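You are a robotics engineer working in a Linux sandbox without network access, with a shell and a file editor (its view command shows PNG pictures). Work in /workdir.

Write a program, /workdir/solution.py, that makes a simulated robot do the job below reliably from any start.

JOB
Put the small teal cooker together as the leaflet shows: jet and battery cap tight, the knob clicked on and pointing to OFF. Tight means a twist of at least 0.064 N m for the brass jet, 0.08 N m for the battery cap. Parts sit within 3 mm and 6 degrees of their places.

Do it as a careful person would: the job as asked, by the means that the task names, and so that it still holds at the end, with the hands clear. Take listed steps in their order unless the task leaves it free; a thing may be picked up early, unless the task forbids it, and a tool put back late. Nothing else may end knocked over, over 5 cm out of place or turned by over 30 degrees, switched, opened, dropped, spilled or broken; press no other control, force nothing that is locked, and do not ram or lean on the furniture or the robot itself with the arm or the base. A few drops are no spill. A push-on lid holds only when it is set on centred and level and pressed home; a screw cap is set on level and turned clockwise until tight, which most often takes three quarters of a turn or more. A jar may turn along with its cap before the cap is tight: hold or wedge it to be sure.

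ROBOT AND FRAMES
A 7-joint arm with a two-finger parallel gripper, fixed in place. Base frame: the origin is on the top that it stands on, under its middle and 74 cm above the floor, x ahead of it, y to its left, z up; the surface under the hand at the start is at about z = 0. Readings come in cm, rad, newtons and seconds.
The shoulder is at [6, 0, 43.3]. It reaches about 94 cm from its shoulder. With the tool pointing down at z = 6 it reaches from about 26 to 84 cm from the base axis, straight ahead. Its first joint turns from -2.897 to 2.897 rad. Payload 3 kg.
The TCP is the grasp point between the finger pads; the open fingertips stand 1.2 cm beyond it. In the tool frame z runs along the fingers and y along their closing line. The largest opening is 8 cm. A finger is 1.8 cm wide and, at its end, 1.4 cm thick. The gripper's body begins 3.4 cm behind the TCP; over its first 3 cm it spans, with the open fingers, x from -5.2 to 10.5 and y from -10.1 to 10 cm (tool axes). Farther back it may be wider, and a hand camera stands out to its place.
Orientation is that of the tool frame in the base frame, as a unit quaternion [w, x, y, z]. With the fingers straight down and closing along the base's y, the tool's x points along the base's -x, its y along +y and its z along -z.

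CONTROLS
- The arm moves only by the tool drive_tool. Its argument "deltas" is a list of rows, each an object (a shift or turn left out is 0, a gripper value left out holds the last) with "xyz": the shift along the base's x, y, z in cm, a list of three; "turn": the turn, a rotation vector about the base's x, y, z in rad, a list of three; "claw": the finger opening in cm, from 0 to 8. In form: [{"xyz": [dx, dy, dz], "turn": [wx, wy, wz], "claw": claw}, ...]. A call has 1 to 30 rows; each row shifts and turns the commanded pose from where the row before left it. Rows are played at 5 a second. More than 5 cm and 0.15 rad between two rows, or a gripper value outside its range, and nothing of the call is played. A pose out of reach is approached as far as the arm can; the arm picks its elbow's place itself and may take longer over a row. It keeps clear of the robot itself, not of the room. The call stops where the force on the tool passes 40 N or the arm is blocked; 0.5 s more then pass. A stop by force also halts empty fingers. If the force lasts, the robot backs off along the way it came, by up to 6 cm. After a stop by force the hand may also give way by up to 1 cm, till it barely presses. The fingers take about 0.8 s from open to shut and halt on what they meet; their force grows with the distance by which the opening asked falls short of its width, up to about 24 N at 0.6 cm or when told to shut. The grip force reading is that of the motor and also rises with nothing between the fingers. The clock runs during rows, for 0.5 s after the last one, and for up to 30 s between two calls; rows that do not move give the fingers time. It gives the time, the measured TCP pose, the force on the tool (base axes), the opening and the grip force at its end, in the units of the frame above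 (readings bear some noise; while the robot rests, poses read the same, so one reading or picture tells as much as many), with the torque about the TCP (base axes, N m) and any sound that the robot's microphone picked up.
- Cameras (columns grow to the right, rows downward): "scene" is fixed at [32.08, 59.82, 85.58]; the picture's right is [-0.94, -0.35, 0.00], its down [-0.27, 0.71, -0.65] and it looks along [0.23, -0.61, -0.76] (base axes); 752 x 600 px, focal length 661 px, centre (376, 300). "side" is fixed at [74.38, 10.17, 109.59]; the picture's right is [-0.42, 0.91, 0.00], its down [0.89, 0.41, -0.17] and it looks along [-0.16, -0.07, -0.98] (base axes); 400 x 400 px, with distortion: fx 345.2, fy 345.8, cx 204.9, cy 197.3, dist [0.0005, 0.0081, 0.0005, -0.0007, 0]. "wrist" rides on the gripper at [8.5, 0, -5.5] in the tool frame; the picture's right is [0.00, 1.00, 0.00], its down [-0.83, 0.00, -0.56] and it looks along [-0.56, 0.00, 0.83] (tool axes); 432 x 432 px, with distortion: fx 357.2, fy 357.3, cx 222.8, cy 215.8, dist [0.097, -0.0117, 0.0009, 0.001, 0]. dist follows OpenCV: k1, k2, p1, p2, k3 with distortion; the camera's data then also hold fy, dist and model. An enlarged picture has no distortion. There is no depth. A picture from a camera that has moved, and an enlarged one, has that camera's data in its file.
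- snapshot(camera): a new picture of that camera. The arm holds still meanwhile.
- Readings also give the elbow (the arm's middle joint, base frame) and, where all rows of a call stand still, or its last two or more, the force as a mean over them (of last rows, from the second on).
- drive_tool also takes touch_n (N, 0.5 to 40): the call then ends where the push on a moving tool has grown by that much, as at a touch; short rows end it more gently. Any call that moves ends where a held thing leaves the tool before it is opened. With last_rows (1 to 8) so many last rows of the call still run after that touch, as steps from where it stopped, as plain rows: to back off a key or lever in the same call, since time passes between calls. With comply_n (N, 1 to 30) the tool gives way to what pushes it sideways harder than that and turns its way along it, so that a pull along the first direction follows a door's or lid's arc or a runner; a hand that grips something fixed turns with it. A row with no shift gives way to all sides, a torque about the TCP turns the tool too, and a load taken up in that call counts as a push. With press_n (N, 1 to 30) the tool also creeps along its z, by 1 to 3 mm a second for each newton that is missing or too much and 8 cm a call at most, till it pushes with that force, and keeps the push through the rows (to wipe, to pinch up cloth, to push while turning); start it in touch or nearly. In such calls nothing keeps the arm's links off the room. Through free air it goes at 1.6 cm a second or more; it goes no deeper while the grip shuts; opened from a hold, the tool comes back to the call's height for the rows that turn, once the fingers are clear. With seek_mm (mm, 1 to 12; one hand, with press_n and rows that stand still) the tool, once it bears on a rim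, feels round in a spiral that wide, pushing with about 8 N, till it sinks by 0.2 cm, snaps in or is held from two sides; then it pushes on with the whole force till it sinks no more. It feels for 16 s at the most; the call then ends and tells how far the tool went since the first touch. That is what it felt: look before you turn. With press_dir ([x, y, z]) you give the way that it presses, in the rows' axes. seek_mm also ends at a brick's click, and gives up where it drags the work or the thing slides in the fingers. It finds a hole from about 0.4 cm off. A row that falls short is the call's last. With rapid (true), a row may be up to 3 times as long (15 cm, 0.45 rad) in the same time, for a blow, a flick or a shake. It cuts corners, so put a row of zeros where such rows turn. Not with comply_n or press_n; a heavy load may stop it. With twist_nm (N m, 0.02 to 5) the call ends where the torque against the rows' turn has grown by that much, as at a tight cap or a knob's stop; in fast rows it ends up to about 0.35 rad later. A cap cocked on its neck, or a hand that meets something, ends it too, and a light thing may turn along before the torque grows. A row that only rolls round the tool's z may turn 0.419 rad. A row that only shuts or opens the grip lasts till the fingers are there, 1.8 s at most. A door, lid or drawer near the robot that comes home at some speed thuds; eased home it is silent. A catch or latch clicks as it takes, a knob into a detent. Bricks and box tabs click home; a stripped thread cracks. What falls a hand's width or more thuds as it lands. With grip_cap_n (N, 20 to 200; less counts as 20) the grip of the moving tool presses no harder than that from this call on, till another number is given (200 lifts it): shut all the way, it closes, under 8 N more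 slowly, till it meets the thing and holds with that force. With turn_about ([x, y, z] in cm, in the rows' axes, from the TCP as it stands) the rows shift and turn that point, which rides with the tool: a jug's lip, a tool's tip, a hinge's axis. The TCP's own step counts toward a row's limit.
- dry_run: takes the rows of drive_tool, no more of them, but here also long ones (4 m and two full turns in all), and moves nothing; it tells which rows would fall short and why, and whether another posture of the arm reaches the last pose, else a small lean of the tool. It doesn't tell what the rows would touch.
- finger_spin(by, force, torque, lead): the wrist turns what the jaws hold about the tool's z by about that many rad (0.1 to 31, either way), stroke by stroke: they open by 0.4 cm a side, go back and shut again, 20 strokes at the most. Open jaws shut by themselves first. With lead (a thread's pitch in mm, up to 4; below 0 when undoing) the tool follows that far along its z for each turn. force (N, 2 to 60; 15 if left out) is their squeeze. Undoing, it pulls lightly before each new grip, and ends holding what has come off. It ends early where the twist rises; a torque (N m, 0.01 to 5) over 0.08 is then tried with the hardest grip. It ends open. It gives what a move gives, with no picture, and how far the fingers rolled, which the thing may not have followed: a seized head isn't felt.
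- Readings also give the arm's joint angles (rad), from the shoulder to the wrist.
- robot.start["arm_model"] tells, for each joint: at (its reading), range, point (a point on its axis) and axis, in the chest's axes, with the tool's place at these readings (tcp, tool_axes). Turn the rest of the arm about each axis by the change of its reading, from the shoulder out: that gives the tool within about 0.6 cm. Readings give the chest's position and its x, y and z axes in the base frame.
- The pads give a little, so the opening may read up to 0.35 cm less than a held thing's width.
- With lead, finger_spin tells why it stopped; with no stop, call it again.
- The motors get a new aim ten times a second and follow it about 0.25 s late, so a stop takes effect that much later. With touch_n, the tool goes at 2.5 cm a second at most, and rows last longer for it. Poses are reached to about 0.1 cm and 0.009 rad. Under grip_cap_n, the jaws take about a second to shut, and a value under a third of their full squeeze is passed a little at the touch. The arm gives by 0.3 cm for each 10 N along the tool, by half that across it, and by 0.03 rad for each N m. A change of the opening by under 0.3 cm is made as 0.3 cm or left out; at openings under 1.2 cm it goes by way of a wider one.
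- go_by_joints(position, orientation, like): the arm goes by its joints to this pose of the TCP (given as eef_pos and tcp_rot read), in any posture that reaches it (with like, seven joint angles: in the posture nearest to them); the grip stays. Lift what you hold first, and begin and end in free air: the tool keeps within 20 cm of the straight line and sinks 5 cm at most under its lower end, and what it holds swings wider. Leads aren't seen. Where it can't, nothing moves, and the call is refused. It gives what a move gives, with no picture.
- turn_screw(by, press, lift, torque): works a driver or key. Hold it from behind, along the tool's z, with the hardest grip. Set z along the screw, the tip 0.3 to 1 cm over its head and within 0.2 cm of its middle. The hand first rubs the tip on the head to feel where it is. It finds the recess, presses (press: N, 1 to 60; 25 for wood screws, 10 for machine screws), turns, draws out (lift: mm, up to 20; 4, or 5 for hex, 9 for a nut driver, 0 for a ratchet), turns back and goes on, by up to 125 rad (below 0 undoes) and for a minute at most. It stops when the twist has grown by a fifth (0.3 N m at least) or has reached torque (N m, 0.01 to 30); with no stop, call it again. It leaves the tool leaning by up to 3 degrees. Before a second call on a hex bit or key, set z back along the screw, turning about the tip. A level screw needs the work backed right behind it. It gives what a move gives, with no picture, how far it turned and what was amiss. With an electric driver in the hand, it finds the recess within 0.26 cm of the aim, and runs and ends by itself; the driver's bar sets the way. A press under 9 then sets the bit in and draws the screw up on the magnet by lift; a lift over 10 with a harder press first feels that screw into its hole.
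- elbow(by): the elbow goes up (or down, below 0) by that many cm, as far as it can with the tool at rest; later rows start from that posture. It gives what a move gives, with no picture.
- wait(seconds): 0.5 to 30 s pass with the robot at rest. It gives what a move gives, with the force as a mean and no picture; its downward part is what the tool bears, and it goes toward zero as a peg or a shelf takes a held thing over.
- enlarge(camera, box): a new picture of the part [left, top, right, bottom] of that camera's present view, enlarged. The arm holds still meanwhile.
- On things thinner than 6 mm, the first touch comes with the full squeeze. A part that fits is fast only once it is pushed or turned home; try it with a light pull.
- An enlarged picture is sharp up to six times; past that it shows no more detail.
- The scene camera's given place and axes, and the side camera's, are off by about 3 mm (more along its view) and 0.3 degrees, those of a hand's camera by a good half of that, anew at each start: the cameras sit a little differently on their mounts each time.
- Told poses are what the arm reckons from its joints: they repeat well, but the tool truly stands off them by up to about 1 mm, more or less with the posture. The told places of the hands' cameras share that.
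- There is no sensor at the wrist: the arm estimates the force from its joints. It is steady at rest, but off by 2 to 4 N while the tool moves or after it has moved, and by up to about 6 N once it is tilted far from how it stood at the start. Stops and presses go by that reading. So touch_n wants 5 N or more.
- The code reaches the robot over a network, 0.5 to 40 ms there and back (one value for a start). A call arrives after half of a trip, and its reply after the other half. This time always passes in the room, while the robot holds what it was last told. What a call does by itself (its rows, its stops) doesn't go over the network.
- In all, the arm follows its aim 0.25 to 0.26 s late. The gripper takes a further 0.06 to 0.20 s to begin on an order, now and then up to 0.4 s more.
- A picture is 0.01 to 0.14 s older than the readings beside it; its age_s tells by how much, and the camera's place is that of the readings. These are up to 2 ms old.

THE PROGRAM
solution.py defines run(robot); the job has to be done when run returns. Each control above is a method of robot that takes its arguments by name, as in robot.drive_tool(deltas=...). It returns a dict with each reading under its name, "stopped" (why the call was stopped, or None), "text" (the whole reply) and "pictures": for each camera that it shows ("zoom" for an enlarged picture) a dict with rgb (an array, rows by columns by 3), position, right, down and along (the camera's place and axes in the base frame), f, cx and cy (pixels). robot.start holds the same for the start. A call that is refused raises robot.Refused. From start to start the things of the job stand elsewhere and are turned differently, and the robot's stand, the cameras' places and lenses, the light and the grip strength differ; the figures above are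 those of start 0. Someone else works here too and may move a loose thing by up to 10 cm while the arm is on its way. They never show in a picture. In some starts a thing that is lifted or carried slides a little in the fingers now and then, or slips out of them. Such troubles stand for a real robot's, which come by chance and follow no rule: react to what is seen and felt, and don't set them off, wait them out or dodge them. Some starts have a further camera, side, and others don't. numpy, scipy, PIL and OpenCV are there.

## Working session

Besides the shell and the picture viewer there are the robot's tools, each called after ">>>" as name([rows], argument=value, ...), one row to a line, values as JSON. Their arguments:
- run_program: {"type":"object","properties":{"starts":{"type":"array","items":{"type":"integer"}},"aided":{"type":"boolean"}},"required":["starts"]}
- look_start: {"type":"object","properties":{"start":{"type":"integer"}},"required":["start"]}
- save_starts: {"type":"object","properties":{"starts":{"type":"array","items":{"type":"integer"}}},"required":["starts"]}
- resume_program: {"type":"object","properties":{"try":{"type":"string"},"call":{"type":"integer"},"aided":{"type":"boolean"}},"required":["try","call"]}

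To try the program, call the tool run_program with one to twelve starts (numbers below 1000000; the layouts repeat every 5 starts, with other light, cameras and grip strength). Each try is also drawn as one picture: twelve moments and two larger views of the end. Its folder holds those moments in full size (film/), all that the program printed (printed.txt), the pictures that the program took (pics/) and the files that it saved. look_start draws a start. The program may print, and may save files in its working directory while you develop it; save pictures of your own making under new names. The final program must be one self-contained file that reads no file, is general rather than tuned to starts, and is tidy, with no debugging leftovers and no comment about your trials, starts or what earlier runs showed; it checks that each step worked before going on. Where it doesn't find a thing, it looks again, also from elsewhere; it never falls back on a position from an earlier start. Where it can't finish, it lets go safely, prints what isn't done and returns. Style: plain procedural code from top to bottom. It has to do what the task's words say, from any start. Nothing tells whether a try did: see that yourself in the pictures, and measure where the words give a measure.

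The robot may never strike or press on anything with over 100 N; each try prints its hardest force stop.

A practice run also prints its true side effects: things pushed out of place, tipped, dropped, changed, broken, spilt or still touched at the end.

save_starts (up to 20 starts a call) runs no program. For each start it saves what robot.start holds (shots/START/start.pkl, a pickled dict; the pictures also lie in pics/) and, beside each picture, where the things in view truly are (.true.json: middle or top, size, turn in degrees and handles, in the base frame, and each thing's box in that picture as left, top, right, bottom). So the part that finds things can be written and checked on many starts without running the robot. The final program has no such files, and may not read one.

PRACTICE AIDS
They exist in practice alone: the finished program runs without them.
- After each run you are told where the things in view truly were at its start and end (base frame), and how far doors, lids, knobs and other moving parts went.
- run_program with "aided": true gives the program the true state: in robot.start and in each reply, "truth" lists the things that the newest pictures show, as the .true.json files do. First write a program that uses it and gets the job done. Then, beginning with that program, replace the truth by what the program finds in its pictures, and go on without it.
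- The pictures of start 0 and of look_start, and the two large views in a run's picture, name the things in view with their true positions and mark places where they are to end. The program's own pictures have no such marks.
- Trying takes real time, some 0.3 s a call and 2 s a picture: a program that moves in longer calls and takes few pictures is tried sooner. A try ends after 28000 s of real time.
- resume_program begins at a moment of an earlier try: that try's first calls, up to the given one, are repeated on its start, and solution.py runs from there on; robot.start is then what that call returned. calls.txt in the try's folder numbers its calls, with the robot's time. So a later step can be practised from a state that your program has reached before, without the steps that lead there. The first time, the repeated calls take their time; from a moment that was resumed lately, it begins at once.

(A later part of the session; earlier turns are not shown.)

>>> run_program(starts=[82,83,84,85,86,87,88,89,90,91,92,93])

```text
start 82: the program ran to its end; ended at 657 s after 377 calls; force stops 0; side effects: none; picture: runs/049_start82/film.png
truly, at the start (base frame, cm): small teal cooker middle [49.1, -7.9, 4.2], turned 136.0 degrees; mixing tube middle [39.8, 11.4, 3.1], turned 139.0 degrees; copper air collar middle [33.5, 16.7, 1.7], turned 139.0 degrees; spill dish middle [27.6, 5.1, 1.8], turned 139.0 degrees; burner cup middle [26.0, 21.9, 2.1], turned 139.0 degrees; brass flame ring middle [41.9, 19.6, 1.9], turned 139.0 degrees; black burner disc middle [34.7, 25.7, 1.7], turned 139.0 degrees; black pot rest middle [65.9, -30.9, 4.3], turned 136.0 degrees; spark battery middle [15.4, 10.5, 3.5], turned 139.0 degrees; chrome dial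 ring middle [83.3, -24.8, 1.5], turned 136.0 degrees; brass jet middle [71.2, -12.9, 1.9], turned 136.0 degrees; battery cap middle [19.8, 15.6, 2.4], turned 139.0 degrees; pointer knob middle [77.1, -18.7, 2.3], turned 136.0 degrees; cooker parts board middle [29.9, 13.7, 1.1], turned 139.0 degrees
truly, at the end (base frame, cm): small teal cooker middle [49.1, -7.8, 4.2], turned 136.0 degrees; mixing tube middle [47.7, -9.2, 6.1], turned 137.0 degrees; copper air collar middle [47.7, -9.2, 5.1], turned 96.0 degrees; spill dish middle [47.8, -9.1, 6.3], turned 145.0 degrees; burner cup middle [47.7, -9.1, 8.3], turned 76.0 degrees; brass flame ring middle [47.7, -9.1, 9.6], turned 95.0 degrees; black burner disc middle [47.7, -9.1, 10.5], turned 85.0 degrees; black pot rest middle [47.8, -9.2, 9.5], turned -44.0 degrees; spark battery middle [62.5, -4.2, 6.5], turned 178.0 degrees; chrome dial ring middle [52.3, 5.6, 6.7], turned -18.0 degrees; brass jet middle [47.8, -9.2, 5.9], turned -43.0 degrees; battery cap middle [62.4, -4.1, 8.0], turned 106.0 degrees; pointer knob middle [52.3, 5.6, 8.5], turned 136.0 degrees; cooker parts board middle [69.8, -26.9, 0.5], turned 136.0 degrees; cooker leaflet middle [29.2, -30.5, 13.3], turned 136.0 degrees
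The jet is in place.
The mixing tube is in place.
The air collar is in place.
The spill dish is in place.
The burner cup is in place.
The flame ring is in place.
The burner disc is in place.
The battery is in place.
The battery cap is in place.
The dial ring is in place.
The knob is in place.
The pot rest is in place.
The cooker is put together.

start 83: the program ran to its end; ended at 654 s after 374 calls; force stops 0; side effects: none; picture: runs/049_start83/film.png
truly, at the start (base frame, cm): small teal cooker middle [49.8, -6.2, 4.2], turned 140.0 degrees; mixing tube middle [39.6, 11.2, 3.1], turned 134.0 degrees; copper air collar middle [33.7, 17.0, 1.7], turned 134.0 degrees; spill dish middle [26.9, 5.9, 1.8], turned 134.0 degrees; burner cup middle [26.7, 22.8, 2.1], turned 134.0 degrees; brass flame ring middle [42.4, 19.2, 1.9], turned 134.0 degrees; black burner disc middle [35.8, 25.8, 1.7], turned 134.0 degrees; black pot rest middle [66.0, -31.4, 4.3], turned 134.0 degrees; spark battery middle [15.1, 12.4, 3.5], turned 134.0 degrees; chrome dial ring middle [83.6, -25.8, 1.5], turned 134.0 degrees; brass jet middle [71.8, -13.6, 1.9], turned 134.0 degrees; battery cap middle [20.0, 17.1, 2.4], turned 134.0 degrees; pointer knob middle [77.6, -19.6, 2.3], turned 134.0 degrees; cooker leaflet middle [26.3, -29.8, 13.3], turned 130.0 degrees; cooker parts board middle [70.0, -27.6, 0.5], turned 134.0 degrees
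truly, at the end (base frame, cm): small teal cooker middle [49.8, -6.2, 4.2], turned 140.0 degrees; mixing tube middle [48.6, -7.6, 6.1], turned 50.0 degrees; copper air collar middle [48.6, -7.6, 5.1], turned 94.0 degrees; spill dish middle [48.5, -7.5, 6.3], turned 73.0 degrees; burner cup middle [48.6, -7.6, 8.3], turned 74.0 degrees; brass flame ring middle [48.6, -7.6, 9.6], turned 134.0 degrees; black burner disc middle [48.6, -7.5, 10.5], turned 83.0 degrees; black pot rest middle [48.6, -7.5, 9.5], turned -40.0 degrees; spark battery middle [62.8, -1.6, 6.5], turned 174.0 degrees; chrome dial ring middle [52.2, 7.5, 6.7], turned -6.0 degrees; brass jet middle [48.6, -7.6, 5.9], turned -157.0 degrees; battery cap middle [62.9, -1.6, 8.0], turned 101.0 degrees; pointer knob middle [52.2, 7.5, 8.5], turned 138.0 degrees; cooker parts board middle [70.0, -27.6, 0.5], turned 134.0 degrees; cooker leaflet middle [26.3, -29.8, 13.3], turned 130.0 degrees
The jet is in place.
The mixing tube is in place.
The air collar is in place.
The spill dish is in place.
The burner cup is in place.
The flame ring is in place.
The burner disc is in place.
The battery is in place.
The battery cap is in place.
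The dial ring is in place.
The knob is in place.
The pot rest is in place.
The cooker is put together.

start 84: the program ran to its end; ended at 683 s after 396 calls; force stops 0; side effects: none; picture: runs/049_start84/film.png
truly, at the start (base frame, cm): small teal cooker middle [28.6, -39.1, 4.2], turned 89.0 degrees; mixing tube middle [35.5, -19.5, 3.1], turned 91.0 degrees; copper air collar middle [35.1, -11.3, 1.7], turned 91.0 degrees; spill dish middle [22.6, -14.7, 1.8], turned 91.0 degrees; burner cup middle [34.0, -2.2, 2.1], turned 91.0 degrees; brass flame ring middle [43.0, -15.5, 1.9], turned 91.0 degrees; black burner disc middle [42.6, -6.1, 1.7], turned 91.0 degrees; black pot rest middle [23.5, -67.2, 4.3], turned 90.0 degrees; spark battery middle [18.4, -1.9, 3.5], turned 91.0 degrees; chrome dial ring middle [40.0, -75.3, 1.5], turned 90.0 degrees; brass jet middle [39.9, -58.3, 1.9], turned 90.0 degrees; battery cap middle [25.2, -1.8, 2.4], turned 91.0 degrees; pointer knob middle [39.9, -66.6, 2.3], turned 90.0 degrees; cooker leaflet middle [-4.0, -42.4, 13.3], turned 100.0 degrees; cooker parts board middle [29.0, -67.2, 0.5], turned 90.0 degrees
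truly, at the end (base frame, cm): small teal cooker middle [28.6, -39.1, 4.2], turned 89.0 degrees; mixing tube middle [26.7, -39.1, 6.1], turned 88.0 degrees; copper air collar middle [26.7, -39.1, 5.1], turned 49.0 degrees; spill dish middle [26.7, -39.1, 6.3], turned 110.0 degrees; burner cup middle [26.7, -39.1, 8.3], turned 30.0 degrees; brass flame ring middle [26.7, -39.1, 9.6], turned 60.0 degrees; black burner disc middle [26.7, -39.1, 10.5], turned 40.0 degrees; black pot rest middle [26.7, -39.1, 9.5], turned -91.0 degrees; spark battery middle [40.5, -46.4, 6.5], turned 115.0 degrees; chrome dial ring middle [40.7, -32.4, 6.7], turned -30.0 degrees; brass jet middle [26.8, -39.1, 5.9], turned 149.0 degrees; battery cap middle [40.4, -46.3, 8.0], turned 71.0 degrees; pointer knob middle [40.7, -32.3, 8.5], turned 88.0 degrees; cooker parts board middle [29.0, -67.2, 0.5], turned 90.0 degrees; cooker leaflet middle [-4.0, -42.4, 13.3], turned 100.0 degrees
The jet is in place.
The mixing tube is in place.
The air collar is in place.
The spill dish is in place.
The burner cup is in place.
The flame ring is in place.
The burner disc is in place.
The battery is in place.
Setback: the battery cap is not where it was seen.
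The battery cap is in place.
The dial ring is in place.
The knob is in place.
The pot rest is in place.
The cooker is put together.

start 85: the program ran to its end; ended at 658 s after 377 calls; force stops 0; side effects: none; picture: runs/049_start85/film.png
truly, at the start (base frame, cm): small teal cooker middle [49.9, -8.4, 4.2], turned 136.0 degrees; mixing tube middle [39.9, 11.6, 3.1], turned 138.0 degrees; copper air collar middle [33.7, 16.9, 1.7], turned 138.0 degrees; spill dish middle [27.7, 5.4, 1.8], turned 138.0 degrees; burner cup middle [26.2, 22.3, 2.1], turned 138.0 degrees; brass flame ring middle [42.2, 19.8, 1.9], turned 138.0 degrees; black burner disc middle [35.0, 25.9, 1.7], turned 138.0 degrees; black pot rest middle [65.5, -31.6, 4.3], turned 135.0 degrees; spark battery middle [15.5, 11.0, 3.5], turned 138.0 degrees; chrome dial ring middle [83.0, -25.7, 1.5], turned 135.0 degrees; brass jet middle [71.0, -13.7, 1.9], turned 135.0 degrees; battery cap middle [20.0, 16.0, 2.4], turned 138.0 degrees; pointer knob middle [76.9, -19.6, 2.3], turned 135.0 degrees; cooker leaflet middle [29.3, -29.4, 13.3], turned 132.0 degrees; cooker parts board middle [69.4, -27.7, 0.5], turned 135.0 degrees
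truly, at the end (base frame, cm): small teal cooker middle [49.9, -8.3, 4.2], turned 136.0 degrees; mixing tube middle [48.6, -9.6, 6.1], turned 136.0 degrees; copper air collar middle [48.6, -9.6, 5.1], turned 94.0 degrees; spill dish middle [48.6, -9.6, 6.3], turned 144.0 degrees; burner cup middle [48.7, -9.6, 8.3], turned 75.0 degrees; brass flame ring middle [48.7, -9.7, 9.6], turned 94.0 degrees; black burner disc middle [48.7, -9.7, 10.5], turned 84.0 degrees; black pot rest middle [48.6, -9.7, 9.5], turned -44.0 degrees; spark battery middle [63.3, -4.7, 6.5], turned 175.0 degrees; chrome dial ring middle [53.2, 5.0, 6.7], turned -20.0 degrees; brass jet middle [48.6, -9.7, 5.9], turned -41.0 degrees; battery cap middle [63.3, -4.7, 8.0], turned 98.0 degrees; pointer knob middle [53.2, 5.1, 8.5], turned 136.0 degrees; cooker parts board middle [69.4, -27.7, 0.5], turned 135.0 degrees; cooker leaflet middle [29.3, -29.4, 13.3], turned 132.0 degrees
The jet is in place.
The mixing tube is in place.
The air collar is in place.
The spill dish is in place.
The burner cup is in place.
The flame ring is in place.
The burner disc is in place.
The battery is in place.
The battery cap is in place.
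The dial ring is in place.
The knob is in place.
The pot rest is in place.
The cooker is put together.

start 86: the program ran to its end; ended at 723 s after 424 calls; force stops 0; side effects: none; picture: runs/049_start86/film.png
truly, at the start (base frame, cm): small teal cooker middle [28.3, -40.1, 4.2], turned 87.0 degrees; mixing tube middle [33.9, -20.9, 3.1], turned 90.0 degrees; copper air collar middle [33.7, -12.7, 1.7], turned 90.0 degrees; spill dish middle [21.1, -16.0, 1.8], turned 90.0 degrees; burner cup middle [32.6, -3.6, 2.1], turned 90.0 degrees; brass flame ring middle [41.5, -17.0, 1.9], turned 90.0 degrees; black burner disc middle [41.3, -7.6, 1.7], turned 90.0 degrees; black pot rest middle [23.2, -68.2, 4.3], turned 90.0 degrees; spark battery middle [17.0, -3.2, 3.5], turned 90.0 degrees; chrome dial ring middle [39.8, -76.3, 1.5], turned 90.0 degrees; brass jet middle [39.6, -59.3, 1.9], turned 90.0 degrees; battery cap middle [23.8, -3.1, 2.4], turned 90.0 degrees; pointer knob middle [39.7, -67.6, 2.3], turned 90.0 degrees; cooker parts board middle [29.1, -11.9, 1.1], turned 90.0 degrees
truly, at the end (base frame, cm): small teal cooker middle [28.3, -40.0, 4.2], turned 87.0 degrees; mixing tube middle [26.5, -39.9, 6.1], turned 87.0 degrees; copper air collar middle [26.6, -39.9, 5.1], turned 47.0 degrees; spill dish middle [26.5, -39.9, 6.3], turned 108.0 degrees; burner cup middle [26.5, -40.0, 8.3], turned 37.0 degrees; brass flame ring middle [26.6, -40.0, 9.6], turned 68.0 degrees; black burner disc middle [26.6, -40.0, 10.5], turned 37.0 degrees; black pot rest middle [26.5, -40.0, 9.5], turned -93.0 degrees; spark battery middle [39.9, -47.6, 6.5], turned 108.0 degrees; chrome dial ring middle [40.6, -33.7, 6.7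], turned -42.0 degrees; brass jet middle [26.5, -40.0, 5.9], turned 147.0 degrees; battery cap middle [39.9, -47.6, 8.0], turned 61.0 degrees; pointer knob middle [40.6, -33.7, 8.5], turned 87.0 degrees; cooker parts board middle [28.7, -68.2, 0.5], turned 90.0 degrees; cooker leaflet middle [-1.7, -40.5, 13.3], turned 84.0 degrees
The jet is in place.
The mixing tube is in place.
The air collar is in place.
The spill dish is in place.
The burner cup is in place.
The flame ring is in place.
The burner disc is in place.
The battery is in place.
The battery cap is in place.
The dial ring is in place.
The knob is in place.
Setback: the pot rest slipped out of the fingers.
The pot rest is in place.
The cooker is put together.

start 87: the program ran to its end; ended at 707 s after 394 calls; force stops 0; side effects: none; picture: runs/049_start87/film.png
truly, at the start (base frame, cm): small teal cooker middle [49.1, -7.9, 4.2], turned 136.0 degrees; mixing tube middle [39.8, 11.4, 3.1], turned 139.0 degrees; copper air collar middle [33.5, 16.7, 1.7], turned 139.0 degrees; spill dish middle [27.6, 5.1, 1.8], turned 139.0 degrees; burner cup middle [26.0, 21.9, 2.1], turned 139.0 degrees; brass flame ring middle [41.9, 19.7, 1.9], turned 139.0 degrees; black burner disc middle [34.7, 25.7, 1.7], turned 139.0 degrees; black pot rest middle [66.0, -30.8, 4.3], turned 136.0 degrees; spark battery middle [15.3, 10.5, 3.5], turned 139.0 degrees; chrome dial ring middle [83.3, -24.7, 1.5], turned 136.0 degrees; brass jet middle [71.2, -12.9, 1.9], turned 136.0 degrees; battery cap middle [19.8, 15.6, 2.4], turned 139.0 degrees; pointer knob middle [77.1, -18.7, 2.3], turned 136.0 degrees; cooker parts board middle [29.9, 13.7, 1.1], turned 139.0 degrees
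truly, at the end (base frame, cm): small teal cooker middle [49.1, -7.8, 4.2], turned 136.0 degrees; mixing tube middle [47.8, -9.2, 6.1], turned 136.0 degrees; copper air collar middle [47.9, -9.2, 5.1], turned 95.0 degrees; spill dish middle [47.8, -9.2, 6.3], turned 145.0 degrees; burner cup middle [47.8, -9.2, 8.3], turned 75.0 degrees; brass flame ring middle [47.9, -9.2, 9.6], turned 104.0 degrees; black burner disc middle [47.9, -9.2, 10.5], turned 85.0 degrees; black pot rest middle [47.8, -9.2, 9.5], turned -44.0 degrees; spark battery middle [62.4, -4.0, 6.5], turned 167.0 degrees; chrome dial ring middle [52.4, 5.7, 6.7], turned -18.0 degrees; brass jet middle [47.8, -9.1, 5.9], turned -44.0 degrees; battery cap middle [62.4, -4.0, 8.0], turned 107.0 degrees; pointer knob middle [52.3, 5.7, 8.5], turned 138.0 degrees; cooker parts board middle [69.8, -26.9, 0.5], turned 136.0 degrees; cooker leaflet middle [29.2, -30.4, 13.3], turned 136.0 degrees
The jet is in place.
The mixing tube is in place.
The air collar is in place.
The spill dish is in place.
The burner cup is in place.
Setback: the flame ring is not where it was seen.
The flame ring is in place.
The burner disc is in place.
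The battery is in place.
The battery cap is in place.
The dial ring is in place.
The knob is in place.
The pot rest is in place.
The cooker is put together.

start 88: the program ran to its end; ended at 709 s after 394 calls; force stops 0; side effects: none; picture: runs/049_start88/film.png
truly, at the start (base frame, cm): small teal cooker middle [49.8, -6.2, 4.2], turned 140.0 degrees; mixing tube middle [39.6, 11.2, 3.1], turned 134.0 degrees; copper air collar middle [33.7, 17.0, 1.7], turned 134.0 degrees; spill dish middle [26.9, 5.9, 1.8], turned 134.0 degrees; burner cup middle [26.7, 22.8, 2.1], turned 134.0 degrees; brass flame ring middle [42.4, 19.2, 1.9], turned 134.0 degrees; black burner disc middle [35.8, 25.8, 1.7], turned 134.0 degrees; black pot rest middle [66.0, -31.4, 4.3], turned 134.0 degrees; spark battery middle [15.1, 12.4, 3.5], turned 134.0 degrees; chrome dial ring middle [83.6, -25.8, 1.5], turned 134.0 degrees; brass jet middle [71.8, -13.6, 1.9], turned 134.0 degrees; battery cap middle [20.0, 17.1, 2.4], turned 134.0 degrees; pointer knob middle [77.6, -19.6, 2.3], turned 134.0 degrees; cooker leaflet middle [26.3, -29.8, 13.3], turned 130.0 degrees; cooker parts board middle [70.0, -27.6, 0.5], turned 134.0 degrees
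truly, at the end (base frame, cm): small teal cooker middle [49.8, -6.2, 4.2], turned 140.0 degrees; mixing tube middle [48.5, -7.6, 6.1], turned 50.0 degrees; copper air collar middle [48.6, -7.7, 5.1], turned 94.0 degrees; spill dish middle [48.5, -7.7, 6.3], turned 74.0 degrees; burner cup middle [48.6, -7.6, 8.3], turned 83.0 degrees; brass flame ring middle [48.5, -7.7, 9.6], turned 134.0 degrees; black burner disc middle [48.5, -7.6, 10.5], turned 84.0 degrees; black pot rest middle [48.5, -7.7, 9.5], turned -40.0 degrees; spark battery middle [62.8, -1.5, 6.5], turned 163.0 degrees; chrome dial ring middle [52.1, 7.4, 6.7], turned -16.0 degrees; brass jet middle [48.6, -7.6, 5.9], turned -154.0 degrees; battery cap middle [62.8, -1.6, 8.0], turned 99.0 degrees; pointer knob middle [52.1, 7.5, 8.5], turned 139.0 degrees; cooker parts board middle [70.0, -27.6, 0.5], turned 134.0 degrees; cooker leaflet middle [26.3, -29.8, 13.3], turned 130.0 degrees
The jet is in place.
The mixing tube is in place.
The air collar is in place.
The spill dish is in place.
Setback: the burner cup is not where it was seen.
The burner cup is in place.
The flame ring is in place.
The burner disc is in place.
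The battery is in place.
The battery cap is in place.
The dial ring is in place.
The knob is in place.
The pot rest is in place.
The cooker is put together.

start 89: the program ran to its end; ended at 711 s after 396 calls; force stops 0; side effects: none; picture: runs/049_start89/film.png
truly, at the start (base frame, cm): small teal cooker middle [28.6, -39.1, 4.2], turned 89.0 degrees; mixing tube middle [35.5, -19.5, 3.1], turned 91.0 degrees; copper air collar middle [35.1, -11.3, 1.7], turned 91.0 degrees; spill dish middle [22.6, -14.7, 1.8], turned 91.0 degrees; burner cup middle [34.0, -2.2, 2.1], turned 91.0 degrees; brass flame ring middle [43.0, -15.5, 1.9], turned 91.0 degrees; black burner disc middle [42.6, -6.1, 1.7], turned 91.0 degrees; black pot rest middle [23.5, -67.2, 4.3], turned 90.0 degrees; spark battery middle [18.4, -1.9, 3.5], turned 91.0 degrees; chrome dial ring middle [40.0, -75.3, 1.5], turned 90.0 degrees; brass jet middle [39.9, -58.3, 1.9], turned 90.0 degrees; battery cap middle [25.2, -1.8, 2.4], turned 91.0 degrees; pointer knob middle [39.9, -66.6, 2.3], turned 90.0 degrees; cooker leaflet middle [-4.0, -42.4, 13.3], turned 100.0 degrees; cooker parts board middle [30.5, -10.5, 1.1], turned 91.0 degrees; cooker parts board middle [29.0, -67.2, 0.5], turned 90.0 degrees
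truly, at the end (base frame, cm): small teal cooker middle [28.6, -39.1, 4.2], turned 89.0 degrees; mixing tube middle [26.8, -39.0, 6.1], turned 89.0 degrees; copper air collar middle [26.9, -39.0, 5.1], turned 50.0 degrees; spill dish middle [26.8, -39.0, 6.3], turned 100.0 degrees; burner cup middle [26.8, -39.0, 8.3], turned 52.0 degrees; brass flame ring middle [26.8, -39.0, 9.6], turned 59.0 degrees; black burner disc middle [26.9, -39.1, 10.5], turned 40.0 degrees; black pot rest middle [26.8, -39.0, 9.5], turned -91.0 degrees; spark battery middle [40.4, -46.3, 6.5], turned 120.0 degrees; chrome dial ring middle [40.6, -32.3, 6.7], turned -41.0 degrees; brass jet middle [26.7, -39.0, 5.9], turned 156.0 degrees; battery cap middle [40.4, -46.3, 8.0], turned 55.0 degrees; pointer knob middle [40.7, -32.3, 8.5], turned 88.0 degrees; cooker parts board middle [29.0, -67.2, 0.5], turned 90.0 degrees; cooker leaflet middle [-4.0, -42.4, 13.3], turned 100.0 degrees
The jet is in place.
The mixing tube is in place.
The air collar is in place.
The spill dish is in place.
Setback: the burner cup is not where it was seen.
The burner cup is in place.
The flame ring is in place.
The burner disc is in place.
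The battery is in place.
The battery cap is in place.
The dial ring is in place.
The knob is in place.
The pot rest is in place.
The cooker is put together.

start 90: the program ran to its end; ended at 657 s after 373 calls; force stops 0; side effects: none; picture: runs/049_start90/film.png
truly, at the start (base frame, cm): small teal cooker middle [49.9, -8.3, 4.2], turned 136.0 degrees; mixing tube middle [39.9, 11.6, 3.1], turned 138.0 degrees; copper air collar middle [33.7, 16.9, 1.7], turned 138.0 degrees; spill dish middle [27.7, 5.4, 1.8], turned 138.0 degrees; burner cup middle [26.2, 22.3, 2.1], turned 138.0 degrees; brass flame ring middle [42.1, 19.8, 1.9], turned 138.0 degrees; black burner disc middle [35.0, 25.9, 1.7], turned 138.0 degrees; black pot rest middle [65.6, -31.6, 4.3], turned 135.0 degrees; spark battery middle [15.4, 11.0, 3.5], turned 138.0 degrees; chrome dial ring middle [83.0, -25.7, 1.5], turned 135.0 degrees; brass jet middle [71.0, -13.7, 1.9], turned 135.0 degrees; battery cap middle [20.0, 16.0, 2.4], turned 138.0 degrees; pointer knob middle [76.9, -19.6, 2.3], turned 135.0 degrees; cooker parts board middle [30.0, 14.0, 1.1], turned 138.0 degrees
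truly, at the end (base frame, cm): small teal cooker middle [49.9, -8.3, 4.2], turned 136.0 degrees; mixing tube middle [48.6, -9.6, 6.1], turned 136.0 degrees; copper air collar middle [48.7, -9.6, 5.1], turned 94.0 degrees; spill dish middle [48.6, -9.6, 6.3], turned 144.0 degrees; burner cup middle [48.7, -9.6, 8.3], turned 74.0 degrees; brass flame ring middle [48.7, -9.6, 9.6], turned 94.0 degrees; black burner disc middle [48.7, -9.6, 10.5], turned 84.0 degrees; black pot rest middle [48.7, -9.7, 9.5], turned -44.0 degrees; spark battery middle [63.2, -4.6, 6.5], turned 175.0 degrees; chrome dial ring middle [53.3, 5.1, 6.7], turned -19.0 degrees; battery cap middle [63.2, -4.7, 8.0], turned 101.0 degrees; pointer knob middle [53.2, 5.1, 8.5], turned 136.0 degrees; cooker parts board middle [69.4, -27.7, 0.5], turned 135.0 degrees; cooker leaflet middle [29.3, -29.4, 13.3], turned 132.0 degrees
The jet is in place.
The mixing tube is in place.
The air collar is in place.
The spill dish is in place.
The burner cup is in place.
The flame ring is in place.
The burner disc is in place.
The battery is in place.
The battery cap is in place.
The dial ring is in place.
The knob is in place.
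The pot rest is in place.
The cooker is put together.

start 91: the program ran to its end; ended at 677 s after 397 calls; force stops 0; side effects: none; picture: runs/049_start91/film.png
truly, at the start (base frame, cm): small teal cooker middle [28.3, -40.1, 4.2], turned 87.0 degrees; mixing tube middle [33.9, -20.9, 3.1], turned 90.0 degrees; copper air collar middle [33.7, -12.7, 1.7], turned 90.0 degrees; spill dish middle [21.1, -15.9, 1.8], turned 90.0 degrees; burner cup middle [32.6, -3.6, 2.1], turned 90.0 degrees; brass flame ring middle [41.5, -17.0, 1.9], turned 90.0 degrees; black burner disc middle [41.3, -7.6, 1.7], turned 90.0 degrees; black pot rest middle [23.2, -68.2, 4.3], turned 90.0 degrees; spark battery middle [17.0, -3.2, 3.5], turned 90.0 degrees; chrome dial ring middle [39.8, -76.3, 1.5], turned 90.0 degrees; brass jet middle [39.6, -59.3, 1.9], turned 90.0 degrees; battery cap middle [23.8, -3.1, 2.4], turned 90.0 degrees; pointer knob middle [39.7, -67.6, 2.3], turned 90.0 degrees; cooker parts board middle [29.1, -11.9, 1.1], turned 90.0 degrees
truly, at the end (base frame, cm): small teal cooker middle [28.4, -40.0, 4.2], turned 87.0 degrees; mixing tube middle [26.5, -39.9, 6.1], turned 87.0 degrees; copper air collar middle [26.5, -39.9, 5.1], turned 47.0 degrees; spill dish middle [26.5, -39.8, 6.3], turned 98.0 degrees; burner cup middle [26.6, -39.9, 8.3], turned 37.0 degrees; brass flame ring middle [26.5, -39.9, 9.6], turned 68.0 degrees; black burner disc middle [26.5, -39.9, 10.5], turned 37.0 degrees; black pot rest middle [26.6, -40.0, 9.5], turned -93.0 degrees; spark battery middle [39.9, -47.5, 6.5], turned 108.0 degrees; chrome dial ring middle [40.7, -33.5, 6.7], turned -42.0 degrees; brass jet middle [26.5, -39.9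, 5.9], turned 149.0 degrees; battery cap middle [40.0, -47.5, 8.0], turned 58.0 degrees; pointer knob middle [40.6, -33.6, 8.5], turned 88.0 degrees; cooker parts board middle [28.7, -68.2, 0.5], turned 90.0 degrees; cooker leaflet middle [-1.7, -40.5, 13.3], turned 84.0 degrees
The jet is in place.
The mixing tube is in place.
The air collar is in place.
The spill dish is in place.
The burner cup is in place.
The flame ring is in place.
The burner disc is in place.
The battery is in place.
The battery cap is in place.
The dial ring is in place.
The knob is in place.
The pot rest is in place.
The cooker is put together.

start 92: the program ran to its end; ended at 652 s after 372 calls; force stops 0; side effects: none; picture: runs/049_start92/film.png
truly, at the start (base frame, cm): small teal cooker middle [49.1, -7.9, 4.2], turned 136.0 degrees; mixing tube middle [39.8, 11.4, 3.1], turned 139.0 degrees; copper air collar middle [33.5, 16.7, 1.7], turned 139.0 degrees; spill dish middle [27.6, 5.1, 1.8], turned 139.0 degrees; burner cup middle [26.0, 21.9, 2.1], turned 139.0 degrees; brass flame ring middle [41.9, 19.7, 1.9], turned 139.0 degrees; black burner disc middle [34.7, 25.7, 1.7], turned 139.0 degrees; black pot rest middle [66.0, -30.8, 4.3], turned 136.0 degrees; spark battery middle [15.3, 10.5, 3.5], turned 139.0 degrees; chrome dial ring middle [83.3, -24.7, 1.5], turned 136.0 degrees; brass jet middle [71.2, -12.9, 1.9], turned 136.0 degrees; battery cap middle [19.8, 15.6, 2.4], turned 139.0 degrees; pointer knob middle [77.1, -18.7, 2.3], turned 136.0 degrees; cooker leaflet middle [29.2, -30.4, 13.3], turned 136.0 degrees; cooker parts board middle [69.8, -26.9, 0.5], turned 136.0 degrees
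truly, at the end (base frame, cm): small teal cooker middle [49.1, -7.9, 4.2], turned 136.0 degrees; mixing tube middle [47.8, -9.2, 6.1], turned 135.0 degrees; copper air collar middle [47.9, -9.2, 5.1], turned 95.0 degrees; spill dish middle [47.9, -9.2, 6.3], turned 145.0 degrees; burner cup middle [47.9, -9.2, 8.3], turned 75.0 degrees; brass flame ring middle [47.8, -9.3, 9.6], turned 95.0 degrees; black burner disc middle [47.9, -9.2, 10.5], turned 85.0 degrees; black pot rest middle [47.9, -9.2, 9.5], turned -43.0 degrees; spark battery middle [62.5, -4.1, 6.5], turned 175.0 degrees; chrome dial ring middle [52.4, 5.6, 6.7], turned -18.0 degrees; brass jet middle [47.8, -9.2, 5.9], turned -43.0 degrees; battery cap middle [62.5, -4.1, 8.0], turned 108.0 degrees; pointer knob middle [52.4, 5.6, 8.5], turned 137.0 degrees; cooker parts board middle [69.8, -26.9, 0.5], turned 136.0 degrees; cooker leaflet middle [29.2, -30.4, 13.3], turned 136.0 degrees
The jet is in place.
The mixing tube is in place.
The air collar is in place.
The spill dish is in place.
The burner cup is in place.
The flame ring is in place.
The burner disc is in place.
The battery is in place.
The battery cap is in place.
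The dial ring is in place.
The knob is in place.
The pot rest is in place.
The cooker is put together.

start 93: the program ran to its end; ended at 649 s after 374 calls; force stops 0; side effects: none; picture: runs/049_start93/film.png
truly, at the start (base frame, cm): small teal cooker middle [49.8, -6.2, 4.2], turned 140.0 degrees; mixing tube middle [39.6, 11.2, 3.1], turned 134.0 degrees; copper air collar middle [33.7, 17.0, 1.7], turned 134.0 degrees; spill dish middle [26.9, 5.9, 1.8], turned 134.0 degrees; burner cup middle [26.7, 22.8, 2.1], turned 134.0 degrees; brass flame ring middle [42.4, 19.2, 1.9], turned 134.0 degrees; black burner disc middle [35.8, 25.8, 1.7], turned 134.0 degrees; black pot rest middle [66.0, -31.4, 4.3], turned 134.0 degrees; spark battery middle [15.1, 12.4, 3.5], turned 134.0 degrees; chrome dial ring middle [83.6, -25.8, 1.5], turned 134.0 degrees; brass jet middle [71.8, -13.6, 1.9], turned 134.0 degrees; battery cap middle [20.0, 17.1, 2.4], turned 134.0 degrees; pointer knob middle [77.6, -19.6, 2.3], turned 134.0 degrees; cooker parts board middle [29.9, 14.4, 1.1], turned 134.0 degrees
truly, at the end (base frame, cm): small teal cooker middle [49.8, -6.2, 4.2], turned 140.0 degrees; mixing tube middle [48.7, -7.6, 6.1], turned 50.0 degrees; copper air collar middle [48.7, -7.7, 5.1], turned 93.0 degrees; spill dish middle [48.6, -7.7, 6.3], turned 73.0 degrees; burner cup middle [48.7, -7.7, 8.3], turned 73.0 degrees; brass flame ring middle [48.7, -7.7, 9.6], turned 134.0 degrees; black burner disc middle [48.7, -7.6, 10.5], turned 83.0 degrees; black pot rest middle [48.7, -7.7, 9.5], turned -40.0 degrees; spark battery middle [62.8, -1.6, 6.5], turned 174.0 degrees; chrome dial ring middle [52.1, 7.5, 6.7],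 turned 4.0 degrees; brass jet middle [48.6, -7.6, 5.9], turned -157.0 degrees; battery cap middle [62.8, -1.6, 8.0], turned 99.0 degrees; pointer knob middle [52.1, 7.5, 8.5], turned 140.0 degrees; cooker parts board middle [70.0, -27.6, 0.5], turned 134.0 degrees; cooker leaflet middle [26.3, -29.8, 13.3], turned 130.0 degrees
The jet is in place.
The mixing tube is in place.
The air collar is in place.
The spill dish is in place.
The burner cup is in place.
The flame ring is in place.
The burner disc is in place.
The battery is in place.
The battery cap is in place.
The dial ring is in place.
The knob is in place.
The pot rest is in place.
The cooker is put together.
```

View /workdir/runs/049_start86/film.png

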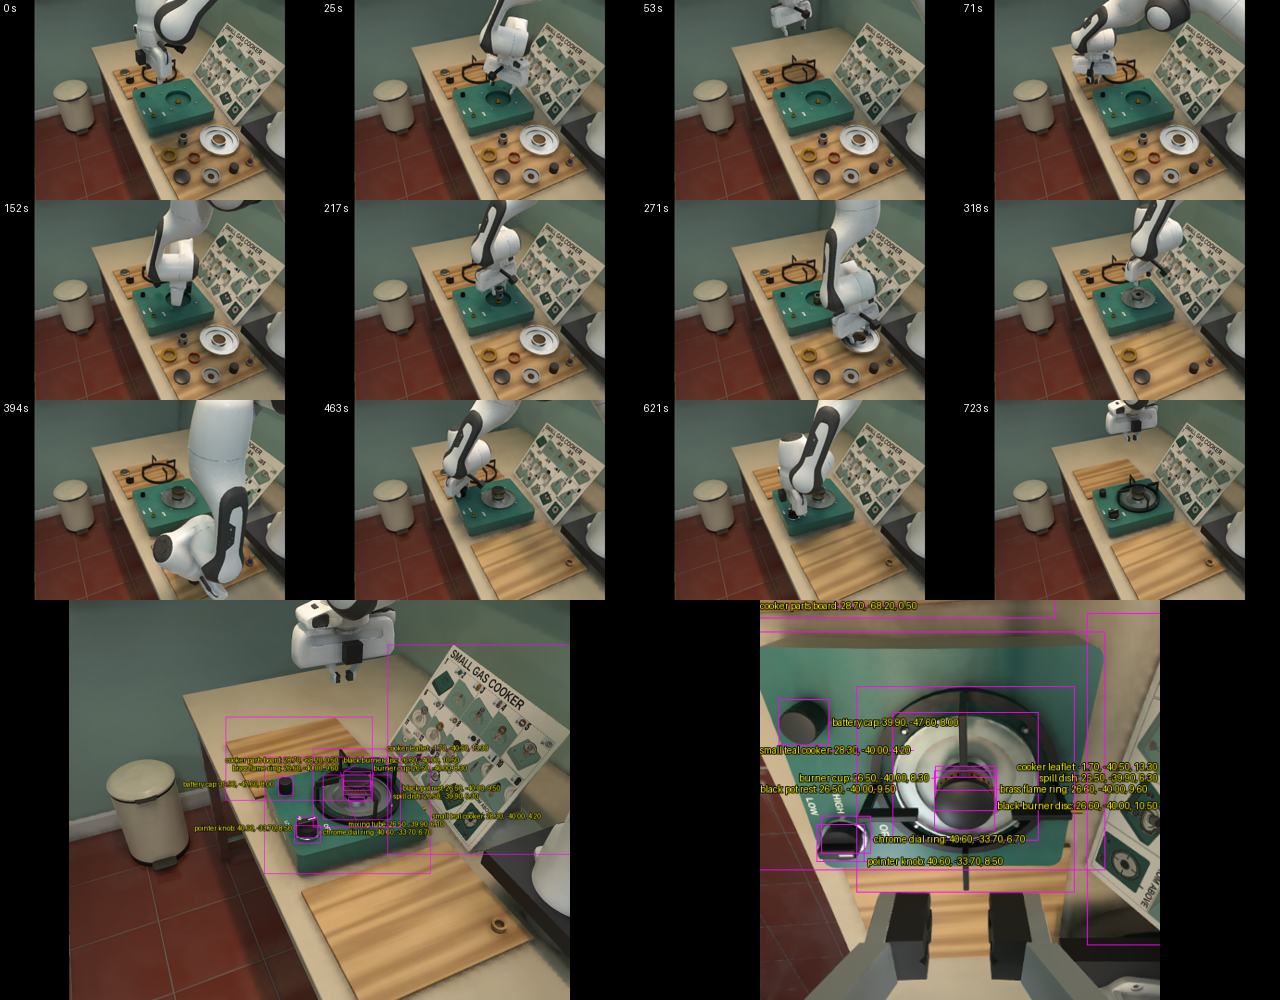

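```bash
cd /workdir; export OMP_NUM_THREADS=1; ls runs/049_start86/film runs/049_start86/pics | head -30 | tr '\n' ' '; ls runs/049_start86/pics | wc -l; python3 - <<'EOF'
import glob,cv2,numpy as np
ims=[]
for d in sorted(glob.glob('runs/049_start*')):
    f=sorted(glob.glob(d+'/pics/*zoom*.png'))[-1]
    im=cv2.resize(cv2.imread(f),(330,330),interpolation=cv2.INTER_AREA); cv2.putText(im,d[-2:],(4,18),0,.6,(0,255,255),2); ims.append(im)
cv2.imwrite('my/ends.png',np.vstack([np.hstack(ims[i:i+4]) for i in (0,4,8)]))
EOF
```

```text
runs/049_start86/film: 00_0s.png 01_25s.png 02_53s.png 03_71s.png 04_152s.png 05_217s.png 06_271s.png 07_318s.png 08_394s.png 09_463s.png 10_621s.png 11_723s.png  runs/049_start86/pics: 000_scene.json 000_scene.png 000_side.json 000_side.png 000_wrist.json 000_wrist.png 001_zoom.json 001_zoom.png 002_zoom.json 002_zoom.png 003_zoom.json 003_zoom.png 004_zoom.json 004_zoom.png 005_zoom.json 254
```

View /workdir/my/ends.png

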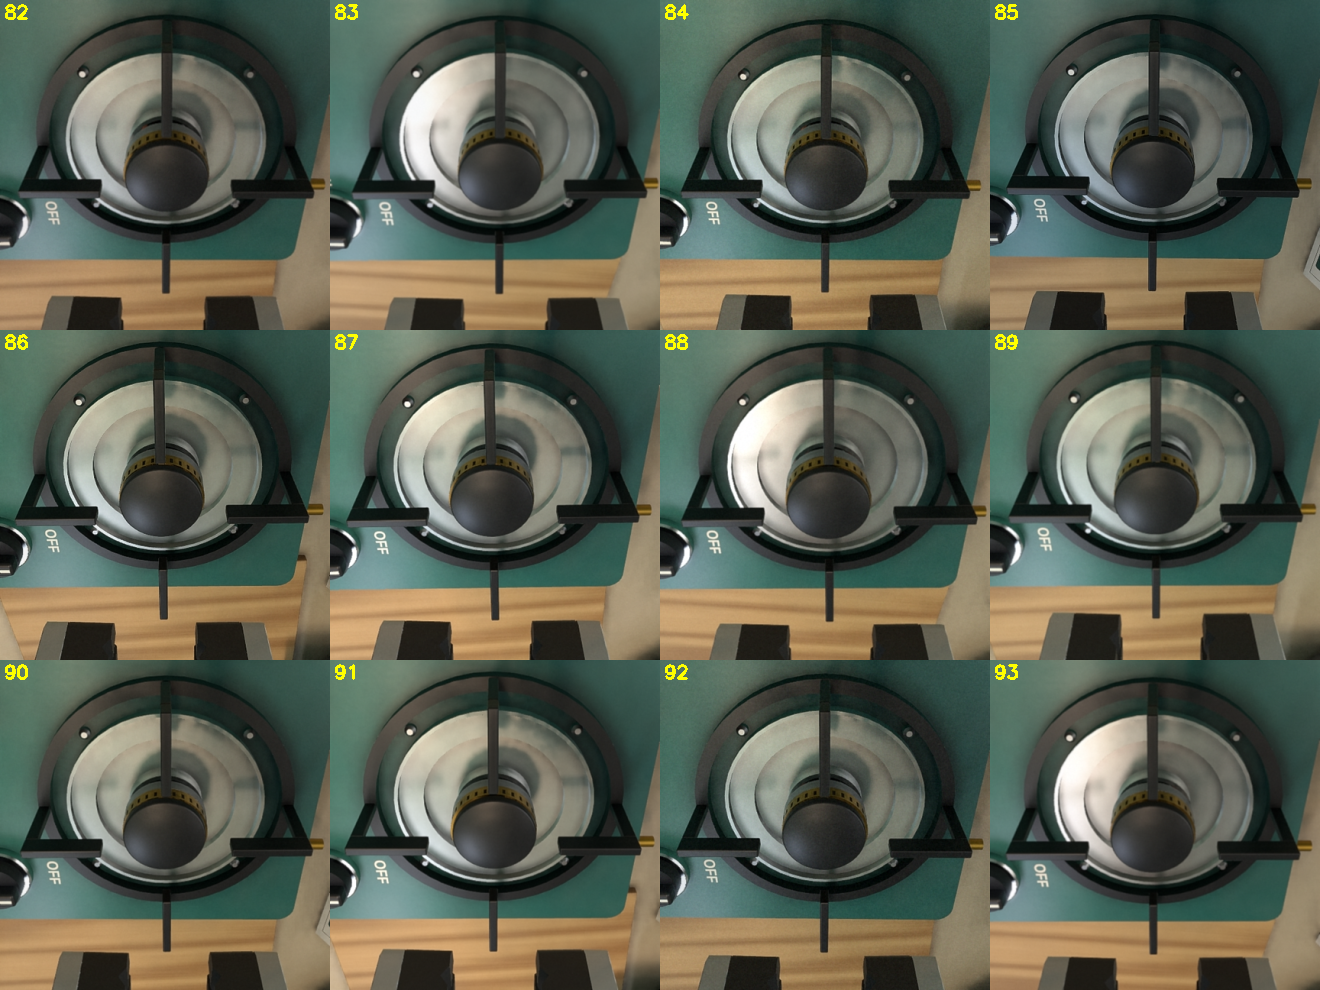

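```bash
cd /workdir && for d in runs/049_start*; do echo "$(basename $d): spins $(grep -c finger_spin $d/calls.txt)"; done | tr '\n' ' '; grep -B1 -A1 finger_spin runs/049_start86/calls.txt | head -20; grep -h -A1 "finger_spin" runs/048_start59/log.txt | grep finger_spin | sed -E 's/J \[[^]]*\]//' | cut -c1-200; md5sum solution.py
```

```text
049_start82: spins 4 049_start83: spins 4 049_start84: spins 4 049_start85: spins 4 049_start86: spins 4 049_start87: spins 4 049_start88: spins 4 049_start89: spins 4 049_start90: spins 4 049_start91: spins 4 049_start92: spins 4 049_start93: spins 4 78 92.2 s drive_tool
79 152.4 s finger_spin
80 193.9 s finger_spin
81 194.8 s drive_tool
--
305 463.8 s drive_tool
306 527.1 s finger_spin
307 548.2 s finger_spin
308 549.3 s drive_tool
75 142 . finger_spin 0  [26.73 -39.04 6.44] F [1.6 0.5 -1.1] op 2.48  fingers rolled: 18.326 strokes: 7 
76 186 . finger_spin 0  [26.71 -39.04 6.36] F [0.5 0.4 -2.3] op 2.48  fingers rolled: 6.789 strokes: 5 STOP the twist at the wrist rose to the torque asked for
285 516 . finger_spin 0  [40.35 -46.32 8.58] F [0.5 -0.4 -2.2] op 4.46  fingers rolled: 18.151 strokes: 7 
286 538 . finger_spin 0  [40.37 -46.34 8.60] F [0.2 -0.6 -1.3] op 4.43  fingers rolled: 0.559 strokes: 2 STOP the twist at the wrist rose to the torque asked for
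3356603876b7d14a0eb69f5b891ba399  solution.py
```

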